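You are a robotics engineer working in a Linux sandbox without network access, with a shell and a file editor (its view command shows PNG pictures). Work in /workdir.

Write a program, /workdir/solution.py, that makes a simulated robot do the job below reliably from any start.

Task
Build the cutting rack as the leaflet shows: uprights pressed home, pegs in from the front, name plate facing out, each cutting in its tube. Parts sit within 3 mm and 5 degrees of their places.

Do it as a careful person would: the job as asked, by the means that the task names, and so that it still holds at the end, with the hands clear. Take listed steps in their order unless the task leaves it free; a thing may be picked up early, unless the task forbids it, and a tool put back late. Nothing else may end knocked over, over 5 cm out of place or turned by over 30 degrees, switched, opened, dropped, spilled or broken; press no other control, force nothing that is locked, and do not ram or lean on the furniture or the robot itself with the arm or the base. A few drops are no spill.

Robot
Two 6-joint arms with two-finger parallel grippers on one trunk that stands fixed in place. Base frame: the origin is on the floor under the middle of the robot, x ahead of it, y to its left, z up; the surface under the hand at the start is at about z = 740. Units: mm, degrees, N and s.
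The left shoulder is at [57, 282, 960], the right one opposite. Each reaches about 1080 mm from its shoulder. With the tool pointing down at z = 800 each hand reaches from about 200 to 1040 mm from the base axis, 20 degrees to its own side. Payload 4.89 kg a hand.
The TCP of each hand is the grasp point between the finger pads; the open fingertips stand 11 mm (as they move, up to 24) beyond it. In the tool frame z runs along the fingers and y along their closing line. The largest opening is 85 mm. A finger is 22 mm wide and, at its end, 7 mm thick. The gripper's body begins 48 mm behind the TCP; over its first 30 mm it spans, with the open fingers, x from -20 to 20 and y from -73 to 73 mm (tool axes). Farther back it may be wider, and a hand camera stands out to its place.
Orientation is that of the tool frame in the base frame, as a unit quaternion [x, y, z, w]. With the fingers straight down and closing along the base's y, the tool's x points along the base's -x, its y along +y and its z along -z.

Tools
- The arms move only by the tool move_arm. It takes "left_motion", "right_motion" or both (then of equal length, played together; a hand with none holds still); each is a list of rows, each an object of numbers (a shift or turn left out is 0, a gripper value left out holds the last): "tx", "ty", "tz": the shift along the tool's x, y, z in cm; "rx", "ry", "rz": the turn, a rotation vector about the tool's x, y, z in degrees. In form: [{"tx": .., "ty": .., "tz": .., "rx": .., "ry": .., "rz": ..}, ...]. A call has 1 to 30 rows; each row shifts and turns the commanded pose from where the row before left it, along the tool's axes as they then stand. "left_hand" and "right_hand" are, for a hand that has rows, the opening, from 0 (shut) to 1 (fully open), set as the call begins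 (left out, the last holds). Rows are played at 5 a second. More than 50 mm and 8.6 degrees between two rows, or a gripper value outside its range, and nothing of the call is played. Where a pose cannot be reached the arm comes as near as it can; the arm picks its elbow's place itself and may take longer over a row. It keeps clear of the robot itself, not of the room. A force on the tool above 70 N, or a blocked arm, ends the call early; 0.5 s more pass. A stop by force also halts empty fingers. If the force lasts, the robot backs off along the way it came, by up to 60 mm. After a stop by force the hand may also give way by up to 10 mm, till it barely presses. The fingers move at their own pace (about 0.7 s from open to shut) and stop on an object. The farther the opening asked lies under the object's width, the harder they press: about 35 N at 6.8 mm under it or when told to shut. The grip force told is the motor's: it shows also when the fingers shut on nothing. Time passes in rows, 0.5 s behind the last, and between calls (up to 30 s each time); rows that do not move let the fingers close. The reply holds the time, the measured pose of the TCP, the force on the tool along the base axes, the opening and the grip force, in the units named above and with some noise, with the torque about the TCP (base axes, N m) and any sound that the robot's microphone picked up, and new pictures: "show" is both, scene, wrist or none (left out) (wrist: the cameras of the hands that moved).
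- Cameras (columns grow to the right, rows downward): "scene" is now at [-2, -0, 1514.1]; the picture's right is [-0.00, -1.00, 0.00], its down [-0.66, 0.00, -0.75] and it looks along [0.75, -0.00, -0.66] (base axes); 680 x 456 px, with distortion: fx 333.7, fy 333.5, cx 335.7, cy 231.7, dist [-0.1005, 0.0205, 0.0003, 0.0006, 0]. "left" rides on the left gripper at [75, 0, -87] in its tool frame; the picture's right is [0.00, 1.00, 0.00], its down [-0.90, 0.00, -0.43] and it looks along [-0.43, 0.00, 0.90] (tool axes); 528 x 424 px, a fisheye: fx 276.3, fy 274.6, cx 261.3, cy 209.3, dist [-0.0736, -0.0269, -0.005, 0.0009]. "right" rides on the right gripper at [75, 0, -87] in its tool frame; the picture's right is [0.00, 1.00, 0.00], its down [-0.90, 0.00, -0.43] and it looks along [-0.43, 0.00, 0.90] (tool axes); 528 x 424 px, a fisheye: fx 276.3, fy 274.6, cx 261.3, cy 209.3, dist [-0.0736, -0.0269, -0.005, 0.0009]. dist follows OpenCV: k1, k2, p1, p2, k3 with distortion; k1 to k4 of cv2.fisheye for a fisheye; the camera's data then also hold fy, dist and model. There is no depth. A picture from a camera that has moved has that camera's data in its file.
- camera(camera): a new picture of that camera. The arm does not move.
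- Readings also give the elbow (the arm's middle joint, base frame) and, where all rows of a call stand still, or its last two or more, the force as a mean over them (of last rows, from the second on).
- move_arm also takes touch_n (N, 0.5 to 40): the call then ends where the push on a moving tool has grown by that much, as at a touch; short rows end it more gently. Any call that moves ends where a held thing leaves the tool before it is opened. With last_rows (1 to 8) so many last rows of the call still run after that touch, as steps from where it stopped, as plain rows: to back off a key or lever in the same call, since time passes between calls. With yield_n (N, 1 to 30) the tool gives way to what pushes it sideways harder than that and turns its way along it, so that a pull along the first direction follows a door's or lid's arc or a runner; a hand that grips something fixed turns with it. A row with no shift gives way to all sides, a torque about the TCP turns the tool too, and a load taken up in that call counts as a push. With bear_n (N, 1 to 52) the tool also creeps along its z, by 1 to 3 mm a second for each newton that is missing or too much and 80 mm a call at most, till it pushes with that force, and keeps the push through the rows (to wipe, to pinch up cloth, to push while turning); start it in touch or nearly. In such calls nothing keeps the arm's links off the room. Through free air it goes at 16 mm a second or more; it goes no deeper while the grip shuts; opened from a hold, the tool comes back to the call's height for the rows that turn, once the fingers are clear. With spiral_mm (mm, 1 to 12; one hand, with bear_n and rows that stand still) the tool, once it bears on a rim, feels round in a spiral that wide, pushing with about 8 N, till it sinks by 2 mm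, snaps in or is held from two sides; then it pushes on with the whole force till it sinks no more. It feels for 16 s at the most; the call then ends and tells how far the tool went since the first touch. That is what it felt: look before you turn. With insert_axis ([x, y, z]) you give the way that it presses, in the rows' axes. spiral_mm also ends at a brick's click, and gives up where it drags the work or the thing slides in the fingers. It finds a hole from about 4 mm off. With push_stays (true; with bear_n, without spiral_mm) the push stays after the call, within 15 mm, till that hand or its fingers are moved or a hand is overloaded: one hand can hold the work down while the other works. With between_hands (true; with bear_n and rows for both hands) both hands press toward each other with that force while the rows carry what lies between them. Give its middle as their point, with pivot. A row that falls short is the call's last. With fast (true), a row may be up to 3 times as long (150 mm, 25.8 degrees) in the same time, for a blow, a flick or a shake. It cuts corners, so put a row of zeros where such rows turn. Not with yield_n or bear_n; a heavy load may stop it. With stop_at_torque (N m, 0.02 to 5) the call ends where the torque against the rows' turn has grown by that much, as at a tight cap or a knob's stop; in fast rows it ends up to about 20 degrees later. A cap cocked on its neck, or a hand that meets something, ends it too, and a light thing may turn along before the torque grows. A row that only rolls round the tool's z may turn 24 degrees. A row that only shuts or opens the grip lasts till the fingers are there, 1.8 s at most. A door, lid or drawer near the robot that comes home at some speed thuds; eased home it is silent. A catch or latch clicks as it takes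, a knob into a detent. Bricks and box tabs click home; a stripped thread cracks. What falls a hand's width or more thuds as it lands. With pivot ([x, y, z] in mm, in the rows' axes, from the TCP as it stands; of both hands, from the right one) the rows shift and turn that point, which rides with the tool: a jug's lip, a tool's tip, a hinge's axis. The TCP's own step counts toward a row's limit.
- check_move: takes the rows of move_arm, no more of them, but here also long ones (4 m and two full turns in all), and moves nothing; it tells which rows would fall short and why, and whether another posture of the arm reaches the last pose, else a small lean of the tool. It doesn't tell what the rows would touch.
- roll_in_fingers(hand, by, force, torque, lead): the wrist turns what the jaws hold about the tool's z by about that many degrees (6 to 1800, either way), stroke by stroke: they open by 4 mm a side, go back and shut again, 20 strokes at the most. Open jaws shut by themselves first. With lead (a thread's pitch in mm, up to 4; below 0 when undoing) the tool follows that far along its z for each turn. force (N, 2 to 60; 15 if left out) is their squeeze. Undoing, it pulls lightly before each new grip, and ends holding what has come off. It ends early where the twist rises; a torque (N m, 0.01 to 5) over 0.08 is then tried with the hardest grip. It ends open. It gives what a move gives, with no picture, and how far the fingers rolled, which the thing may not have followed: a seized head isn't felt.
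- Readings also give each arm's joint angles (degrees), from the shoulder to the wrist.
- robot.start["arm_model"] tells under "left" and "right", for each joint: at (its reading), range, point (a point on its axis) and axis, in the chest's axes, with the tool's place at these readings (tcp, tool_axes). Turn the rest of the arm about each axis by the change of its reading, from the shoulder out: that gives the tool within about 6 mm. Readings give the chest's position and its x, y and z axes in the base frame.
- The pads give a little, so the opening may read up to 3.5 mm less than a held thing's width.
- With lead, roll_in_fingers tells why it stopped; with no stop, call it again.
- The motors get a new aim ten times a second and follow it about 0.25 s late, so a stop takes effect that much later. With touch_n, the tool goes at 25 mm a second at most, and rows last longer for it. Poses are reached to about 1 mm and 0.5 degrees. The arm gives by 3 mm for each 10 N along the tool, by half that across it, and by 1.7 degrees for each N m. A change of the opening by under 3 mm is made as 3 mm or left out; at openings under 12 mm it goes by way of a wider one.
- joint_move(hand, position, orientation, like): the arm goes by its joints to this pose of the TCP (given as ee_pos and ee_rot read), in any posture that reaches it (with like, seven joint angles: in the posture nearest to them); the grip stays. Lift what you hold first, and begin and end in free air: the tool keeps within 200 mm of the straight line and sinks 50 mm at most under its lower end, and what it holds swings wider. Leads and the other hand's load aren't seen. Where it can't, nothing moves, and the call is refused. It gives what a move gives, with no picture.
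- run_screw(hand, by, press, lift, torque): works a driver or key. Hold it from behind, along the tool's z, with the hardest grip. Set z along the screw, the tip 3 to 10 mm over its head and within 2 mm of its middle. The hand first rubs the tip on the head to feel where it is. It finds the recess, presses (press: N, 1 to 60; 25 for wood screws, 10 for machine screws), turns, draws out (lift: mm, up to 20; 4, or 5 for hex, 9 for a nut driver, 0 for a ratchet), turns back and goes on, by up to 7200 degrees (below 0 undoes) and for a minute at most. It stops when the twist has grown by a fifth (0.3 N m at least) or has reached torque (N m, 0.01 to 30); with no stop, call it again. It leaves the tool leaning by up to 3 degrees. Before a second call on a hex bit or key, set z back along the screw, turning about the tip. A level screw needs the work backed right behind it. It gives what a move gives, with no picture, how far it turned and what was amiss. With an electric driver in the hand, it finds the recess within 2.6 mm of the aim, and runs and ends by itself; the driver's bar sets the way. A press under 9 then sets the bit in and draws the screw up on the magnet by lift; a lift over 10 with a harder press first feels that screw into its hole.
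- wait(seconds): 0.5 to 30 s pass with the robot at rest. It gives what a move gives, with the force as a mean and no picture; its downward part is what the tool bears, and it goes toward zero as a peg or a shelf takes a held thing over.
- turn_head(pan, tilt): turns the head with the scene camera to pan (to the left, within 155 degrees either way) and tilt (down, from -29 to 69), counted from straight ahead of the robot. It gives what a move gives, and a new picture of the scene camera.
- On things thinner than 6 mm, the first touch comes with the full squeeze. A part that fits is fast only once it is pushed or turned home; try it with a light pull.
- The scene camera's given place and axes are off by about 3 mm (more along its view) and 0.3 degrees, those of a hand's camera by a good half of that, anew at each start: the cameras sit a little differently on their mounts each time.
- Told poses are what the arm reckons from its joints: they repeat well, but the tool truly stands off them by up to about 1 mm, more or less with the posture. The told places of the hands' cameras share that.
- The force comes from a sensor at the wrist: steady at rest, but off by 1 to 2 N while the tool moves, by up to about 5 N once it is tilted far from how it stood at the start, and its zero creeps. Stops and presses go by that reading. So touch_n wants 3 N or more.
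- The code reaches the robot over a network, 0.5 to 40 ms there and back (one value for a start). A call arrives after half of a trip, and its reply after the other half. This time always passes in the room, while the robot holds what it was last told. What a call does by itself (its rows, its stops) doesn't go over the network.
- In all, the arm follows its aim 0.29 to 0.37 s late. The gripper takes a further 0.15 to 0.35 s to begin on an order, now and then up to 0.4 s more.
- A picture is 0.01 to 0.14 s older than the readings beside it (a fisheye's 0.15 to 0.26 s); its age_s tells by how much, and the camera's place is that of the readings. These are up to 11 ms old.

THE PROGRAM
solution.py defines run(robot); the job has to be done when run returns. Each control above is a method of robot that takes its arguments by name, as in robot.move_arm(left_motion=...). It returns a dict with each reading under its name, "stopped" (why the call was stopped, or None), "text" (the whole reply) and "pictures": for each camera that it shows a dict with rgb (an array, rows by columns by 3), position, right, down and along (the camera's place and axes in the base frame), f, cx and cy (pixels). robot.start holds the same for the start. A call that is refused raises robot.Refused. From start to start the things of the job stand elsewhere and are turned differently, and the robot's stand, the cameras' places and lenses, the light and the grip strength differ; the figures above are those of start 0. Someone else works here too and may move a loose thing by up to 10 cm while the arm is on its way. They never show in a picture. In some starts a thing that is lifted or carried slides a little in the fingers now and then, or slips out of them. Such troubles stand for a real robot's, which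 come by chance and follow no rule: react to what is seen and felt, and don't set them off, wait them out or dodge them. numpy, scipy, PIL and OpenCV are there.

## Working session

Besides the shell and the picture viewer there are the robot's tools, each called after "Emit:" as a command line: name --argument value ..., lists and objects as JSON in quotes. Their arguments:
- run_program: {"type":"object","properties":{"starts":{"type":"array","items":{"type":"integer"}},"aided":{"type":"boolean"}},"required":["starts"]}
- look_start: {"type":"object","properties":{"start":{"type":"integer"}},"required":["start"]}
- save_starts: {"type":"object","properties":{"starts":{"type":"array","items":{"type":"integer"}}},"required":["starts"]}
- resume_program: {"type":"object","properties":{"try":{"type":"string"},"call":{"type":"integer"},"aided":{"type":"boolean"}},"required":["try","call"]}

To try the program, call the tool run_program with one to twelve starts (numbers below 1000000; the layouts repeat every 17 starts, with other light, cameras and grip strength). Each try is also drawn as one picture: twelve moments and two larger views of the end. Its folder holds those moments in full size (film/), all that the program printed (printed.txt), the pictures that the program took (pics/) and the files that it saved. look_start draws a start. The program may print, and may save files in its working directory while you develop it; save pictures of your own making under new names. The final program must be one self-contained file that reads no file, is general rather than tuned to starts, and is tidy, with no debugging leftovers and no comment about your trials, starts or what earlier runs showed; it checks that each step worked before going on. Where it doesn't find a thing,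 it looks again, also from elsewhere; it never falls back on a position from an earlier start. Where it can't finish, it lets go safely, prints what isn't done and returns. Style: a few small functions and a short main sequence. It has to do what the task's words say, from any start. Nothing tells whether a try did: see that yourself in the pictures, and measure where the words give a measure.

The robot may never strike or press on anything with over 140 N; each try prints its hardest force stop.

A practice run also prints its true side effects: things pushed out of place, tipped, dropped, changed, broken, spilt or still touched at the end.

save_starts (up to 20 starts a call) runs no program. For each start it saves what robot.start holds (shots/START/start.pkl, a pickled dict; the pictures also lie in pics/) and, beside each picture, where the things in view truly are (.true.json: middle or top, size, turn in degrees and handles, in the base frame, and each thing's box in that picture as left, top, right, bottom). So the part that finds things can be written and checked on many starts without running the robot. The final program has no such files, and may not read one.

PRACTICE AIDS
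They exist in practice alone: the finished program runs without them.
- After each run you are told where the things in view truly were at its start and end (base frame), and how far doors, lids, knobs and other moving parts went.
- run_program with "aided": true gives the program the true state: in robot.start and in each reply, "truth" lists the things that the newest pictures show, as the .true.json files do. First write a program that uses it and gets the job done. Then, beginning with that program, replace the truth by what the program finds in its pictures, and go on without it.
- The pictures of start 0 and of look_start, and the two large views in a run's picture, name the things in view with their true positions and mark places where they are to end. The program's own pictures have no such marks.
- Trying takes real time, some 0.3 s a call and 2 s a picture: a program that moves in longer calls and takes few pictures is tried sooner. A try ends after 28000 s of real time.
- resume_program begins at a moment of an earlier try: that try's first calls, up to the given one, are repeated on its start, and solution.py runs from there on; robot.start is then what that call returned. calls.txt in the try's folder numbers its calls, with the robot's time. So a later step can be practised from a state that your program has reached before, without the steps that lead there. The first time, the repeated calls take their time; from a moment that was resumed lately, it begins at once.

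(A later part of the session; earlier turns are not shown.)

```bash
cd /workdir && wc -l src/*.py dev/wrap.py && cat src/a_geo.py src/b_shapes.py src/b_shapes2.py src/b_shapes3.py
```

```text
  107 src/a_geo.py
   58 src/b_shapes.py
   20 src/b_shapes2.py
  123 src/b_shapes3.py
  203 src/c_view.py
   62 src/d_bench.py
  104 src/e_arm.py
   79 src/f_job.py
  247 src/g_job.py
   87 dev/wrap.py
 1090 total
"""Builds the cutting rack of the leaflet.

Every thing on the table is a small model: boxes for clearance and sight lines, edges for
measuring. Colour finds a thing, its edges fix its pose. Each part is measured before it is
gripped, in the fingers, and again in its place. Units are mm, degrees and N; poses are 4x4.
"""
from dataclasses import dataclass
from functools import cached_property, lru_cache
from itertools import islice, product

import cv2
import numpy as np
from numpy.linalg import inv, norm
from scipy.ndimage import gaussian_filter1d, maximum_filter
from scipy.spatial.transform import Rotation

TABLE = 740.0
BENCH = np.array([(540, -650), (1120, 650)])
PLAN, PLAN_STEP = BENCH + [(-90, -120), (90, 120)], 2.5
X, Y, Z = np.eye(3)
CUBE = np.array(list(product((-1, 1), repeat=3)))
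NO_BOXES = np.zeros((0, 4, 4))


class Trouble(Exception):
    """A step went otherwise than planned."""


# ---------------------------------------------------------------- geometry

def pose(position=(0, 0, 0), rotvec=(0, 0, 0)):
    result = np.eye(4)
    result[:3, :3] = Rotation.from_rotvec(rotvec, degrees=True).as_matrix()
    result[:3, 3] = position
    return result


def at(x=0, y=0, z=0, yaw=0):
    return pose((x, y, z), (0, 0, yaw))


DOWN = pose(rotvec=(0, 180, 0))


def apply(frame, points):
    return points @ frame[:3, :3].T + frame[:3, 3]


def unit(vectors):
    return vectors / (norm(vectors, axis=-1, keepdims=True) + 1e-9)


def rotvec(frame):
    return Rotation.from_matrix(frame[:3, :3]).as_rotvec(degrees=True)


def yaw_of(frame):
    return np.degrees(np.arctan2(frame[1, 0], frame[0, 0]))


def distance(a, b):
    return norm(a[:3, 3] - b[:3, 3])


def angle(a, b):
    return norm(rotvec(inv(a) @ b))


def box(x, y, z):
    """The matrix that maps the cube -1..1 to a box; each side is a range or a half width."""
    spans = np.array([(-s, s) if np.isscalar(s) else s for s in (x, y, z)], float)
    return at(*spans.mean(1)) @ np.diag([*abs(spans[:, 1] - spans[:, 0]) / 2, 1])


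def grown(boxes, margin):
    half = norm(boxes[:, :3, :3], axis=1, keepdims=True)
    result = boxes.copy()
    result[:, :3, :3] *= np.maximum(half + margin, 0.2) / half
    return result


def gaps(some, others):
    """The gap between each of some boxes and each of the others, or less; below 0 they overlap."""
    a, b = np.broadcast_arrays(some[:, None, :3], others[None, :, :3])
    result = (abs(a[..., 3] - b[..., 3]) - abs(a[..., :3]).sum(-1) - abs(b[..., :3]).sum(-1)).max(-1)
    near = result < 10
    a, b = a[near], b[near]
    edges_a, edges_b = (unit(m[..., :3].swapaxes(1, 2)) for m in (a, b))
    across = np.cross(edges_a[:, :, None], edges_b[:, None]).reshape(-1, 9, 3)
    axes = np.concatenate([edges_a, edges_b, unit(across + 1e-6)], axis=1)
    apart = abs(axes @ (a[..., 3:] - b[..., 3:]))[..., 0]
    result[near] = (apart - abs(axes @ a[..., :3]).sum(-1) - abs(axes @ b[..., :3]).sum(-1)).max(-1)
    return result


def hidden(eye, points, boxes):
    """Tells for each point whether one of the boxes lies between it and the eye."""
    result = np.zeros(points.shape[:-1], bool)
    for to_cube in inv(boxes):
        start = apply(to_cube, eye)
        way = apply(to_cube, points) - start + 1e-12
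        low, high = (-1 - start) / way, (1 - start) / way
        enter, leave = np.minimum(low, high).max(-1), np.maximum(low, high).min(-1)
        result |= (enter < leave) & (enter < 1) & (leave > 0)
    return result


# ---------------------------------------------------------------- shapes
# An edge is a row of samples, each a point, the edge's direction and its two faces' normals.

SQUARE = np.array([(1, -1), (1, 1), (-1, 1), (-1, -1)])
ROUND = np.array([(np.cos(a), np.sin(a)) for a in np.radians(np.arange(0, 360, 15))])


def edge(start, end, normal_a, normal_b):
    length = norm(end - start)
    count = int(np.clip(length / 3, 1, 6 + length / 12))
    return [(start + (end - start) * (i + 1) / (count + 1), unit(end - start), normal_a, normal_b)
            for i in range(count)]


def shell(outline, *levels):
    """The edges of a solid that has the outline at each level (z, half size in x, half size in y)."""
    levels = [(levels[0][0], 0, 0), *levels, (levels[-1][0], 0, 0)]
    rings = np.array([[(a * u, b * v, z) for u, v in outline] for z, a, b in levels], float)
    ahead = np.roll(rings, -1, axis=1)
    faces = unit(np.cross(ahead[1:] - rings[:-1], rings[1:] - ahead[:-1]))
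    samples = []
    for i, k in product(range(1, len(levels) - 1), range(len(outline))):
        samples += edge(rings[i, k], ahead[i, k], faces[i - 1, k], faces[i, k])
        if i < len(levels) - 2 and levels[i + 1][0] - levels[i][0] > 4:
            samples += edge(rings[i, k], rings[i + 1, k], faces[i, k - 1], faces[i, k])
    return np.array(samples)


def hole(outline, a, b, x=0, y=0, z=0):
    """The rim of a hole in an upward face."""
    ring = np.array([(x + a * u, y + b * v, z) for u, v in outline], float)
    return np.array([sample for p, q in zip(ring, np.roll(ring, -1, axis=0))
                     for sample in edge(p, q, Z, np.zeros(3))])


def moved(frame, edges):
    result = edges @ frame[:3, :3].T
    result[:, 0] += frame[:3, 3]
    return result


def slab(a, b, low, high, x=0):
    return moved(at(x), shell(SQUARE, (low, a, b), (high, a, b)))


def grips(width, centres, yaws, depths, pitches, leans=(0,), shift=0):
    """Ways to hold a part, each (cost, width, tool pose in the part's frame).

    The pads meet the part at a centre (x, y, z, cost), that deep from their tips. Pitch turns
    the tool about its closing line, lean tilts that line, and a pitched pad meets the part
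    nearer to its lower corner by `shift` for each degree.
    """
    ways = []
    for (*centre, cost), yaw, depth, pitch, lean in product(centres, yaws, depths, pitches, leans):
        tool = at(*centre, yaw) @ DOWN @ pose(rotvec=(lean, 0, 0)) @ pose(rotvec=(0, pitch, 0))
        cost += (lean / 5) ** 2 + (max(depths) - depth) / 3
        ways.append((cost, width, tool @ at(shift * pitch, 0, depth - fingertip(width))))
    return ways
def fingertip(opening):
    """How far the fingertips stand beyond the TCP."""
    return np.sqrt(57 ** 2 - (opening / 2 - 5.7) ** 2) - 32.5


@lru_cache
def hand_boxes(opening):
    """The gripper in its tool frame: fingers and links, then palm, body, lamp and camera."""
    gap, tip = opening / 2, fingertip(opening)
    finger = [box(11, (gap, gap + 7.5), (tip - 38, tip)),
              box(8, (gap + 7, gap + 13.5), (tip - 38, tip - 4)),
              box(19.5, (gap, gap + 14), (tip - 56, tip - 33)),
              box(14, (gap + 13, gap + 31), (tip - 52, tip - 36)),
              box(19.5, (0.85 * gap, gap + 34), (tip - 66, tip - 52)),
              box(19.5, (0, 58 + gap / 3), (-95, tip - 66))]
    body = [box(20, 42, (-100, -48)), box(38, 38, (-290, -78)),
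            box((-58, -30), 20, (-122, -81)), box((60, 101), 22, (-118, -82))]
    return np.array([*finger, *(at(yaw=180) @ part for part in finger), *body])


# ---------------------------------------------------------------- the kit
# A thing's frame has z up, x from the rack's front to its back and y along the rack.
# Colours are log(red / green), log(blue / green) and log(green), less those of the table.

@dataclass(eq=False)
class Kind:
    name: str
    boxes: list
    edges: list
    colour: tuple = None
    grain: float = 11       # the step of the search for it
    yaws: float = 45        # how far from square it may stand
    grips: list = ()
    swing: float = 2        # how far it may be found turned between the pads
    tender: slice = slice(0)    # the boxes that the fingers must keep off


DARK_WOOD, LIGHT_WOOD, GREEN_PAINT = (0.42, -0.28, -0.55), (0.31, -0.36, 0.1), (-0.23, -0.34, -0.15)
LEAVES = {"pothos": (0.02, -0.95), "inch plant": (0.46, 0.23), "coleus": (1.05, -0.16)}
PLANT_ORDER = ["pothos", "inch plant", "coleus"] * 2
TUBE_YS, UPRIGHT_YS = (130, 78, 26, -26, -78, -130), (175, -175)
ALONG_X, ALONG_Y = (90, -90), (0, 180)
PITCHES = range(-50, 51, 10)


def rail(name, window, colour):
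    edges = [slab(26, 200, 0, 8), *(hole(ROUND, 13.1, 13.1, 0, y, 8) for y in TUBE_YS),
             *(hole(SQUARE, window, 13.5, 0, y, 8) for y in UPRIGHT_YS)]
    centres = [(0, y, 4, (y / 55) ** 2) for y in (0, 26, -26, 52, -52, 78, -78, 125, -125, 150, -150, 175, -175)]
    return Kind(name, [box(26, 200, (0, 8))], edges, colour,
                grips=grips(52, centres, ALONG_X, (8, 6), (0, 10, -10, 20, -20), range(-12, 13, 3)))


BASE = Kind("base", [box(40, 200, (0, 24)), box((-39, -26), 47, (24, 32))],
            [slab(40, 200, 0, 24), *(hole(ROUND, 13.1, 13.1, 5, y, 24) for y in TUBE_YS),
             *(hole(SQUARE, 8.35, 13.35, 5, y, 24) for y in UPRIGHT_YS)], DARK_WOOD)
DARK_RAIL, GREEN_RAIL = rail("dark rail", 16.5, DARK_WOOD), rail("green rail", 8.5, GREEN_PAINT)
REST = Kind("rest", [box(32, (94, 106), (0, 12)), box(32, (-106, -94), (0, 12)), box(6, 94, (0, 12))], [])
HOLDER = Kind("tube holder", [box((-125, 125), 33, (0, 30))], [slab(125, 33, 0, 30)], LIGHT_WOOD)
BLOCK = Kind("cutting block", [box(90, 35, (0, 75))], [slab(90, 35, 0, 75)], LIGHT_WOOD, yaws=90)
STAND = Kind("plate stand", [box(20, 50, (0, 12)), box(6.5, 47, (12, 20))], [slab(20, 50, 0, 12)],
             LIGHT_WOOD, grain=6, yaws=90)
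UPRIGHT = Kind(
    "upright",
    [box(8, 13, (-16, 0)), box(24, 13, (0, 24.7)), box(16, 13, (24.7, 70)), box(8, 13, (70, 104))],
    [shell(SQUARE, (-16, 6, 11), (-14, 8, 13), (0, 8, 13)), slab(24, 13, 0, 24.7),
     shell(SQUARE, (24.7, 16, 13), (66.6, 16, 13), (70, 14, 11)),
     shell(SQUARE, (70, 8, 13), (100, 8, 13), (104, 5.6, 10.6)),
     *(moved(pose((0, 0, 84), (0, side, 0)), hole(SQUARE, 6.6, 6.5, z=8)) for side in (90, -90))],
    LIGHT_WOOD, grain=6,
    grips=grips(26, [(0, 0, 85, 0)], ALONG_Y, (18,), PITCHES))
PEG = Kind(
    "peg", [box((-18, 0), 10, (0, 18)), box((0, 30), 6, (0, 12))],
    [slab(9, 10, 0, 18, x=-9), moved(pose((0, 0, 6), (0, 90, 0)), shell(SQUARE, (0, 6, 6), (26.5, 6, 6), (30, 4, 4)))],
    DARK_WOOD, grain=4, yaws=180,
    grips=grips(20, [(-13.5, 0, 10, 0)], ALONG_Y, (8, 6, 4), PITCHES, (0, 8, -8))
    + grips(48, [(6, 0, 6, 2)], ALONG_X, (4.5,), (0,)))
PLATE = Kind("name plate", [box(1.5, 40, (0, 30))], [slab(1.5, 40, 0, 30)],
             grips=grips(80, [(x, 0, 22, abs(x) / 4) for x in (0, -4)], ALONG_Y, (8, 6), PITCHES))
TUBE = Kind("tube", [box(10.3, 10.3, (0, 120))], [hole(ROUND, r, r, z=120.3) for r in (12.4, 10.8)], swing=0.2,
            grips=grips(25, [(0, 0, 108, 0)], range(0, 360, 30), (13, 10, 7), range(-30, 31, 10)))
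CUTTING = Kind(
    "cutting", [box(3, 3, (-66, -12)), box(8, 8, (-12, 0)), box(11.3, 11.3, (0, 11)),
                box(3, 18.5, (15, 44)), box(3, 12, (44, 54)), box(3, 7, (54, 62))],
    [shell(ROUND, (0, 13.5, 13.8), (11.6, 13.3, 13.6))], swing=0.6, tender=slice(3, None),
    grips=grips(28, [(0, 0, 6, 0)], [side + turn for side in ALONG_X for turn in range(-30, 31, 10)],
                (4.5, 3.5, 2.5), range(-42, 43, 7), (0, 4, -4), shift=0.18))


@dataclass(eq=False)
class Seat:
    """A place on the table (no owner), on a thing or in a hand, and the straight way out of it."""
    owner: object
    place: np.ndarray
    way: tuple = (0, 0, 30)

    @property
    def frame(self):
        return np.eye(4) if self.owner is None else self.owner.pose

    @property
    def pose(self):
        return self.frame @ self.place

    @property
    def exit(self):
        return pose(self.frame[:3, :3] @ self.way)


@dataclass(eq=False)
class Thing:
    kind: Kind
    seat: Seat
    plant: str = None

    @property
    def pose(self):
        return self.seat.pose

    @pose.setter
    def pose(self, value):
        self.seat = Seat(self.seat.owner, inv(self.seat.frame) @ value, self.seat.way)

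    @property
    def boxes(self):
        return self.pose @ np.array(self.kind.boxes)

    @property
    def edges(self):
        return moved(self.pose, np.concatenate(self.kind.edges))

    @property
    def root(self):
        return self.seat.owner.root if isinstance(self.seat.owner, Thing) else self


CONTENTS = {
    HOLDER: [(UPRIGHT, at(85, 0, 30), 30), *((TUBE, at(x, 0, 8), 35) for x in (-100, -45, 10))],
    BLOCK: [(CUTTING, at(x, 0, 75), 74) for x in (-60, 0, 60)],
    STAND: [(PLATE, at(z=12), 20)],
}
```

```bash
cd /workdir && cat src/c_view.py src/d_bench.py
```

```text
# ---------------------------------------------------------------- seeing

class View:
    """A picture with its camera's pose, and the boxes of the hands that stand in it."""

    def __init__(self, picture, mount, hands):
        self.lens, self.hands = picture, hands
        self.rgb = picture["rgb"].astype(np.float32)
        axes = np.column_stack([picture[name] for name in ("right", "down", "along")])
        self.pose = pose(picture["position"], rotvec(axes)) @ mount

    @property
    def eye(self):
        return self.pose[:3, 3]

    def project(self, points, mount=np.eye(4)):
        x, y, z = np.moveaxis(apply(inv(self.pose @ mount), points), -1, 0)
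        k = self.lens["dist"]
        if self.lens["model"] == "fisheye":
            radius = np.hypot(x, y) + 1e-9
            off = np.minimum(np.arctan2(radius, z), 1.2)
            scale = off * np.polyval([*k[::-1], 1], off ** 2) / radius
            u, v = x * scale, y * scale
        else:
            x, y = x / z, y / z
            r2 = x * x + y * y
            scale = np.polyval([k[4], k[1], k[0], 1], r2)
            u = x * scale + 2 * k[2] * x * y + k[3] * (r2 + 2 * x * x)
            v = y * scale + 2 * k[3] * x * y + k[2] * (r2 + 2 * y * y)
        return np.stack([self.lens["cx"] + self.lens["f"] * u, self.lens["cy"] + self.lens["fy"] * v], -1)

    def shows(self, points, boxes):
        """Tells which points lie in the picture, hidden neither by the boxes nor by a hand."""
        pixels = self.project(points)
        inside = ((pixels > 4) & (pixels < np.array(self.rgb.shape[1::-1]) - 5)).all(-1)
        ahead = unit(points - self.eye) @ self.pose[:3, 2] > 0.55
        return inside & ahead & ~hidden(self.eye, points, np.concatenate([boxes, self.hands]))

    def sample(self, pixels):
        return cv2.remap(self.rgb, pixels.astype(np.float32), None, cv2.INTER_CUBIC,
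                         borderMode=cv2.BORDER_REPLICATE)

    @cached_property
    def plan(self):
        """The picture's colours laid out on the table's plane, less the table's; NaN where unseen."""
        points = table_grid(PLAN, PLAN_STEP)
        red, green, blue = np.moveaxis(np.log(self.sample(self.project(points)).clip(0) + 8), -1, 0)
        colours = np.dstack([red - green, blue - green, green])
        colours[~self.shows(points, NO_BOXES)] = np.nan
        inner = ((points[..., :2] > BENCH[0]) & (points[..., :2] < BENCH[1])).all(-1)
        blueness = np.where(inner, colours[..., 1] - colours[..., 0], np.nan)
        return colours - np.median(colours[blueness >= np.nanpercentile(blueness, 66)], axis=0)

    def cells(self, points):
        """The row and column in the plan where points show."""
        sight = points - self.eye
        ground = self.eye[:2] + sight[..., :2] * (TABLE - self.eye[2]) / sight[..., 2:]
        return np.rint((ground - PLAN[0]) / PLAN_STEP).astype(np.int32)

    def likeness(self, colour, boxes):
        """How much the plan looks like that colour, from 0 to 1; NaN where the boxes cover it."""
        hue, off = np.array(colour[:2]), self.plan - colour
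        share = self.plan[..., :2] @ hue / (hue @ hue)
        aside = off[..., :2] @ unit(hue[::-1] * (1, -1))
        image = np.clip(1.5 * share - 0.2, 0, 1) * np.exp(-(aside / 0.25) ** 2 - (off[..., 2] / 1.1) ** 2)
        for part in boxes:
            cv2.fillConvexPoly(image, cv2.convexHull(self.cells(apply(part, CUBE))[:, ::-1].copy()), np.nan)
        return image


def table_grid(area, step):
    return np.dstack(np.broadcast_arrays(*np.ix_(*(np.arange(*span, step) for span in area.T)), TABLE))


def pick_out(image, cells):
    return image[tuple(np.moveaxis(cells.clip(0, np.array(image.shape[:2]) - 1), -1, 0))]


def sightings(kind, rest, views, boxes, area):
    """Poses on the table where the colour steps as it would at the kind's outline, best first."""
    edges = moved(rest, np.concatenate(kind.edges))
    edges = edges[norm(edges[:, 2] + edges[:, 3], axis=1) > 1.1]
    middle = edges[:, 0].mean(0)
    edges[:, 0] -= middle
    endwise = abs(edges[:, 2, 0] + edges[:, 3, 0]) > abs(edges[:, 2, 1] + edges[:, 3, 1])
    edges = np.concatenate([half[np.linspace(0, len(half) - 1, 24).astype(int)]
                            for half in (edges[endwise], edges[~endwise])])
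    spots = table_grid(area, kind.grain).reshape(-1, 3) + middle * Z
    step = np.degrees(1.4 * kind.grain / norm(edges[:, 0, :2], axis=1).max())
    yaws = np.arange(-kind.yaws, kind.yaws, step)
    total, count = np.zeros((2, len(yaws), len(spots)))
    for view in views:
        image = view.likeness(kind.colour, boxes)
        near = pick_out(maximum_filter(image > 0.5, kind.grain), view.cells(spots))
        for i, yaw in enumerate(yaws):
            points, _, face_a, face_b = moved(at(yaw=yaw), edges).swapaxes(0, 1)
            outward = (face_a + face_b) * (0.4 * kind.grain + 0.5)
            inner, outer = (pick_out(image, view.cells(spots[near, None] + points + k * outward)) for k in (-1, 1))
            a, b = ((view.eye - spots[near]) @ face.T - (points * face).sum(1) for face in (face_a, face_b))
            rise = np.where(a * b < 0, inner - outer, np.nan)
            total[i, near] += np.nansum(rise, axis=1)
            count[i, near] += np.isfinite(rise).sum(1)
    scores = total / (count + 15)
    while scores.max() > 0.2:
        i, j = np.unravel_index(np.argmax(scores), scores.shape)
        yield scores[i, j], at(*spots[j], yaws[i]) @ at(*-middle) @ rest
        scores[np.ix_(abs(yaws - yaws[i]) < 2.5 * step, norm(spots - spots[j], axis=1) < 2.5 * kind.grain)] = 0


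def visible_edges(view, edges, boxes):
    """The samples of the edges that a view shows; of a round face only the outline counts."""
    sight = unit(view.eye - edges[:, 0])
    facing = np.einsum("nij,nj->ni", edges[:, 2:], sight)
    smooth = (edges[:, 2] * edges[:, 3]).sum(1) > 0.9
    keep = np.where(smooth, facing.prod(1) < 0, facing.max(1) > 0.15)
    keep &= abs((sight * edges[:, 1]).sum(1)) < 0.98
    return edges[keep][view.shows(edges[keep, 0], boxes)]


def contrast_across(view, pixels, along, across, offsets, blur):
    """How clearly an edge runs at each offset across each sample, from 0 to 1."""
    lines = pixels[:, None] + offsets[:, None] * across[:, None]
    profile = np.mean([view.sample(lines + k * along[:, None]) for k in (-1.5, -0.5, 0.5, 1.5)], 0)
    step = offsets[1] - offsets[0]
    slope = norm(gaussian_filter1d(profile, blur / step, axis=1, order=1), axis=2) / step
    return slope / (slope + 4 + 0.02 * profile.mean(2))


def probe(shown, trace, x, reach):
    """Looks across the edges up to `reach` pixels to either side of where parameters x put them.

    Gives the offsets, the contrast there, and how each sample moves with each parameter.
    """
    offsets = np.linspace(-reach - 1.5, reach + 1.5, 61)
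    contrast, motion = [], []
    for view, edges in shown:
        pixels = trace(x, view, edges[:, 0])
        along = unit(trace(x, view, edges[:, 0] + 0.1 * edges[:, 1]) - pixels)
        across = along[:, ::-1] * (-1, 1)
        contrast.append(contrast_across(view, pixels, along, across, offsets, max(0.6, reach / 20)))
        motion.append(np.transpose([((trace(x + d, view, edges[:, 0]) - pixels) * across).sum(1) * 100
                                    for d in np.eye(len(x)) / 100]))
    return offsets, np.concatenate(contrast), np.concatenate(motion)


def best_jump(offsets, contrast, motion, scale):
    """Of many steps of about that scale, the one that lays most samples on edges."""
    steps = np.random.default_rng(0).normal(size=(3000, motion.shape[1])) * scale
    steps[0] = 0
    index = np.rint((steps @ motion.T - offsets[0]) / (offsets[1] - offsets[0]))
    index = np.clip(index, 0, len(offsets) - 1).astype(int)
    score = maximum_filter(contrast, (1, 3))[np.arange(len(contrast)), index].mean(1)
    return steps[np.argmax(score - 0.002 * (steps ** 2).sum(1))]


def nearest_edges(offsets, contrast, reach):
    """For each sample the offset of the edge that it belongs to, and that edge's contrast."""
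    before, here, after = contrast[:, :-2], contrast[:, 1:-1], contrast[:, 2:]
    peaks = here * (here >= before) * (here > after)
    best = np.argmax(peaks * np.exp(-(offsets[1:-1] / reach) ** 2), axis=1)
    a, b, c, strength = (v[np.arange(len(best)), best] for v in (before, here, after, peaks))
    fine = np.clip((a - c) / (2 * (a - 2 * b + c) - 1e-9), -1, 1)
    return offsets[1:-1][best] + fine * (offsets[1] - offsets[0]), strength


def align(edges, views, boxes, frame, spread):
    """Fits edges (base frame) to the views.

    `spread` says how far they may shift and turn about the axes of `frame`, and with six more
    values how far the camera may on its mount. Gives the edges' motion, the mount's, and the
    share of the visible samples that then lie on an edge.
    """
    free = np.flatnonzero(spread)

    def motions(x):
        full = np.zeros(12)
        full[free] = x * np.asarray(spread)[free]
        return frame @ pose(full[:3], full[3:6]) @ inv(frame), pose(full[6:9], full[9:])

    def trace(x, view, points):
        motion, mount = motions(x)
        return view.project(apply(motion, points), mount)

    shown = [(view, visible_edges(view, edges, boxes)) for view in views]
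    shown = [(view, seen) for view, seen in shown if len(seen) >= 12]
    x = np.zeros(len(free))
    if not shown:
        return *motions(x), 0.0
    sway = np.percentile(norm(probe(shown, trace, x, 1)[2], axis=1), 80)
    for scale in (1, 0.5, 0.25, 0.12):
        if sway * scale > 1:
            x += best_jump(*probe(shown, trace, x, 3 * sway * scale), scale)
    for reach in (2.5, 1.8, 1.5):
        offsets, contrast, motion = probe(shown, trace, x, reach)
        miss, strength = nearest_edges(offsets, contrast, reach)
        for _ in range(5):
            weight = strength ** 2 / (1 + (miss / (reach / 3.5)) ** 2) ** 2
            step = np.linalg.solve(motion.T * weight @ motion + np.eye(len(x)), motion.T @ (weight * miss) - x)
            x, miss = x + step, miss - motion @ step
    pixels_per_mm = np.concatenate([view.lens["f"] / norm(seen[:, 0] - view.eye, axis=1) for view, seen in shown])
    return *motions(x), np.mean((abs(miss) < np.maximum(0.8, 0.55 * pixels_per_mm)) & (strength > 0.3))


# ---------------------------------------------------------------- what stands where

TABLE_BOX = box((400, 1300), 900, (TABLE - 40, TABLE))
IN_SEAT = (0.7, 0.7, 0.5, 1, 1, 1)
GOOD_FIT = 0.5


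def on_table(kind, reach):
    """The spread of a thing that stands on the table and may be about `reach` off."""
    radius = max(norm(part[:2, :3].sum(1)) for part in kind.boxes)
    return reach, reach, 0, 0, 0, np.degrees(reach / radius)


def around(thing, reach):
    return thing.pose[:2, 3] + np.array([[-reach], [reach]])


class Bench:
    """The things on the table, as last measured."""

    def __init__(self):
        self.things = []

    def all(self, kind):
        return [thing for thing in self.things if thing.kind is kind]

    def family(self, thing):
        return [thing] + [t for child in self.things if child.seat.owner is thing for t in self.family(child)]

    def boxes(self, without=()):
        return np.concatenate([NO_BOXES, *(t.boxes for t in self.things if t not in without)])

    def add(self, kind, place):
        thing = Thing(kind, Seat(None, place))
        self.things += [thing, *(Thing(part, Seat(thing, seat, (0, 0, rise)))
                                 for part, seat, rise in CONTENTS.get(kind, ()))]
        return thing

    def fit(self, thing, views, spread, frame=None):
        """Moves a thing, with what it carries, onto its edges in the views; tells how well they fit."""
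        edges = np.concatenate([t.edges for t in self.family(thing)])
        frame = at(*thing.pose[:3, 3]) if frame is None else frame
        motion, _, support = align(edges, views, grown(self.boxes(), -1.5), frame, spread)
        if support > GOOD_FIT:
            thing.pose = motion @ thing.pose
        return support

    def search(self, thing, views, area=BENCH):
        """Looks for a thing anywhere in an area of the table; tells whether it is found."""
        kind, before, others = thing.kind, thing.seat, self.boxes(without=self.family(thing))
        rest = at(z=12 if kind in (DARK_RAIL, GREEN_RAIL) else 0)
        close = [view for view in views if len(view.hands)] or views
        best = 0, before
        for score, place in islice(sightings(kind, rest, views, others, area), 4):
            thing.seat = Seat(None, place)
            support = min(self.fit(thing, close, on_table(kind, reach)) for reach in (0.5 * kind.grain, 1))
            if support > GOOD_FIT and gaps(thing.boxes, np.array([TABLE_BOX, *others])).min() > -4:
                best = max(best, (support + 0.5 * score, thing.seat), key=lambda entry: entry[0])
        thing.seat = best[1]
        return best[1] is not before
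```

```bash
cd /workdir && cat src/e_arm.py src/f_job.py
```

```text
# ---------------------------------------------------------------- the arms

WRIST_BEHIND_TCP, WRIST_LINK, WRIST_ASIDE, ARM_LENGTH, ROLL_LIMIT = 242, 100, 134, 808, 168


def tool_at(x, y, z, lean_x=0, lean_y=0, yaw=0):
    return pose((x, y, z), (lean_x, lean_y, 0)) @ at(yaw=yaw) @ DOWN


class Arm:
    """One arm: where it is, what it can reach, and its moves."""

    def __init__(self, robot, side):
        self.robot, self.side, self.sign = robot, side, 1 if side == "left" else -1
        start = robot.start
        self.shoulder = start["chest position"] + start["arm_model"][side]["point"][0] @ np.array(start["chest axes"])
        self.mount = np.eye(4)
        self.read(start)

    def read(self, reply):
        turn = Rotation.from_quat(reply[self.side + "_ee_rot"]).as_rotvec(degrees=True)
        self.pose = pose(reply[self.side + "_ee_pos"], turn)
        self.opening, self.grip_force = reply[self.side + "_opening"], reply[self.side + "_grip_force"]

    def settle(self):
        self.read(self.robot.wait(seconds=0.5))
        return self

    def posture(self, tools):
        """For tool poses: the forearm's end from the shoulder, the wrist's link and side, its roll."""
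        along = tools[..., :3, 2]
        wrist = tools[..., :3, 3] - WRIST_BEHIND_TCP * along - self.shoulder
        heading = np.arctan2(wrist[..., 1], wrist[..., 0])
        heading += self.sign * np.arcsin(WRIST_ASIDE / norm(wrist[..., :2], axis=-1).clip(WRIST_ASIDE))
        left = np.stack([-np.sin(heading), np.cos(heading), 0 * heading], -1)
        link = unit(np.cross(along, left))
        roll = np.degrees(np.arctan2(*(-(link * tools[..., :3, axis]).sum(-1) for axis in (1, 0))))
        return wrist + self.sign * WRIST_ASIDE * left - WRIST_LINK * link, link, left, roll

    def spare(self, tools):
        """How much reach is left at tool poses; below 0 they are out of reach."""
        forearm, _, _, roll = self.posture(tools)
        return np.where(abs(roll) < ROLL_LIMIT, ARM_LENGTH - norm(forearm, axis=-1), -100)

    def within_reach(self, tool):
        """The pose, drawn in toward the shoulder as far as need be."""
        forearm = self.posture(tool)[0]
        excess = norm(forearm[:2]) - np.sqrt(ARM_LENGTH ** 2 - forearm[2] ** 2)
        return pose(-max(0, excess) * unit(forearm * (1, 1, 0))) @ tool

    def boxes(self, tools, opening):
        """The hand, the wrist and the forearm's end at tool poses."""
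        forearm, link, left, _ = self.posture(tools)
        frames = np.zeros((2, *tools.shape))
        frames[..., 3, 3] = 1
        for frame, (x, y) in zip(frames, ((link, -self.sign * left), (unit(-forearm), left))):
            frame[..., :3, :] = np.stack([x, y, np.cross(x, y), self.shoulder + forearm], -1)
        parts = [tools @ part for part in hand_boxes(opening)]
        return np.stack([*parts, frames[0] @ box(55, (0, 190), 55), frames[1] @ box((-55, 300), 55, 55)], -3)

    def line(self, start, end, step):
        """Poses from start to end, about a step apart, that don't wind the wrist past its stop."""
        ends = []
        for tool in (start, end):
            lean = unit(np.cross(-Z, tool[:3, 2])) * np.degrees(np.arccos(np.clip(-tool[2, 2], -1, 1)))
            yaw = yaw_of(pose(rotvec=-lean) @ tool @ DOWN)
            ends.append([*tool[:3, 3], *lean[:2], yaw + 360 * round((self.posture(tool)[3] - yaw) / 360)])
        change = np.subtract(*ends)
        count = int(max(norm(change[:3]) / step, norm(change[3:]) / min(7, step / 2))) + 1
        return [tool_at(*values) for values in np.linspace(*ends, count + 1)[1:]]

    def follow(self, path, **options):
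        """Moves through the poses; gives the reason if the move ends early."""
        for first in range(0, len(path), 30):
            poses = [self.pose, *path[first:first + 30]]
            steps = [inv(a) @ b for a, b in zip(poses, poses[1:])]
            rows = [dict(zip(("tx", "ty", "tz", "rx", "ry", "rz"), map(float, (*s[:3, 3] / 10, *rotvec(s)))))
                    for s in steps]
            reply = self.robot.move_arm(**{self.side + "_motion": rows}, **options)
            self.read(reply)
            if reply["stopped"] or distance(self.pose, poses[-1]) > 15:
                return reply["stopped"] or "fell short"
        return None

    def slide(self, goal, step=4, **options):
        return self.follow(self.line(self.pose, goal, step), **options)

    def grip(self, opening):
        self.follow([self.pose], **{self.side + "_hand": float(np.clip(opening / 85, 0, 1))})

    def clasp(self, width):
        """Shuts the fingers on a soft thing only until they just bear on it."""
        for opening in width - np.arange(1.7, 4, 0.7):
            self.grip(opening)
            if np.mean([self.settle().grip_force for _ in range(3)]) > 0.35:
                return
            self.grip(opening + 4)

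    def look(self):
        self.settle()
        picture = self.robot.camera(camera=self.side)["pictures"][self.side]
        return View(picture, self.mount, self.pose @ hand_boxes(self.opening)[:-1])


# ---------------------------------------------------------------- planning

@dataclass
class Plan:
    """An arm's grip on a part: the tool's pose in the part's frame, and the fingers' opening."""
    cost: float
    arm: Arm = None
    tool: np.ndarray = None
    width: float = 0
    opening: float = 0


def crowding(boxes, obstacles):
    """For each row of boxes a cost that grows as they near the obstacles; endless where they touch."""
    near = gaps(boxes.reshape(-1, 4, 4), obstacles).reshape(len(boxes), -1)
    return np.where(near.min(1) < 0.6, np.inf, (np.maximum(0, 1 - near / 8) ** 2).sum(1) / 2)


def plan_grip(bench, arms, part, start, goal):
    """The best way to take a part from one seat to another with a single grip."""
    costs, widths, tools = map(np.array, zip(*part.kind.grips))
    places = [start.pose, goal.pose, pose(0.4 * goal.exit[:3, 3]) @ goal.pose]
    poses = np.array([*places, start.exit @ start.pose, goal.exit @ goal.pose])[:, None] @ tools
    tilt = np.degrees(np.arccos(np.clip(-poses[..., 2, 2], -1, 1))).max(0)
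    obstacles = [np.array([TABLE_BOX, *bench.boxes(without=[part]), *(place @ part.kind.boxes)[part.kind.tender]])
                 for place in places]
    best = Plan(np.inf)
    for arm, width, (slack, extra) in product(arms, set(widths), ((14, 0), (7, 1.5))):
        spare, roll = arm.spare(poses).min(0), abs(arm.posture(poses)[3]).max(0)
        total = costs + extra + (tilt / 12) ** 2 + (roll / 130) ** 2 + 2 * np.exp(-spare / 12) + np.exp(-spare / 100)
        wide = min(85, width + slack)
        total[(spare < 0) | (tilt > 56) | (widths != width)] = np.inf
        for batch in np.array_split(np.argsort(total), len(total) // 40 + 1):
            for end, opening in ((0, width), (1, width), (2, width), (0, wide), (1, wide)):
                batch = batch[total[batch] < best.cost]
                if len(batch):
                    total[batch] += crowding(arm.boxes(poses[end, batch], opening), obstacles[end])
            for i in batch:
                if total[i] < best.cost:
                    best = Plan(total[i], arm, tools[i], width, wide)
    return best


def lowest(boxes):
    return (boxes[:, 2, 3] - abs(boxes[:, 2, :3]).sum(1)).min()


def highest(boxes):
    return (boxes[:, 2, 3] + abs(boxes[:, 2, :3]).sum(1)).max(initial=TABLE + 140)


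def plan_route(bench, arm, goal):
    """Poses that take the hand and its load to the goal: straight if near, else over everything."""
    load = [thing for thing in bench.things if thing.seat.owner is arm]
    carried = np.concatenate([NO_BOXES, *(inv(arm.pose) @ thing.boxes for thing in load)])
    obstacles = np.array([TABLE_BOX, *bench.boxes(without=load)])

    def moving(tool):
        return np.concatenate([arm.boxes(tool, round(arm.opening)), tool @ carried])

    def raised(tool, margin):
        return at(z=max(0, highest(obstacles) + margin - lowest(moving(tool)))) @ tool

    def path(corners, step):
        return [arm.within_reach(tool) for a, b in zip([arm.pose, *corners], corners) for tool in arm.line(a, b, step)]

    def clearance(tools):
        return min(gaps(moving(tool), obstacles).min() for tool in tools)

    routes = [[goal]] if distance(arm.pose, goal) < 110 else []
    routes += [[raised(arm.pose, margin), raised(goal, margin), goal] for margin in (25, 5, -25, -55)]
    at_ends = clearance([arm.pose, goal])
    for needed in (min(8, at_ends - 0.5), min(0.5, at_ends - 0.5)):
        for corners in routes:
            if clearance(path(corners, 14)) > needed:
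                return path(corners, 30)
    raise Trouble("there is no free way for the hand")
```

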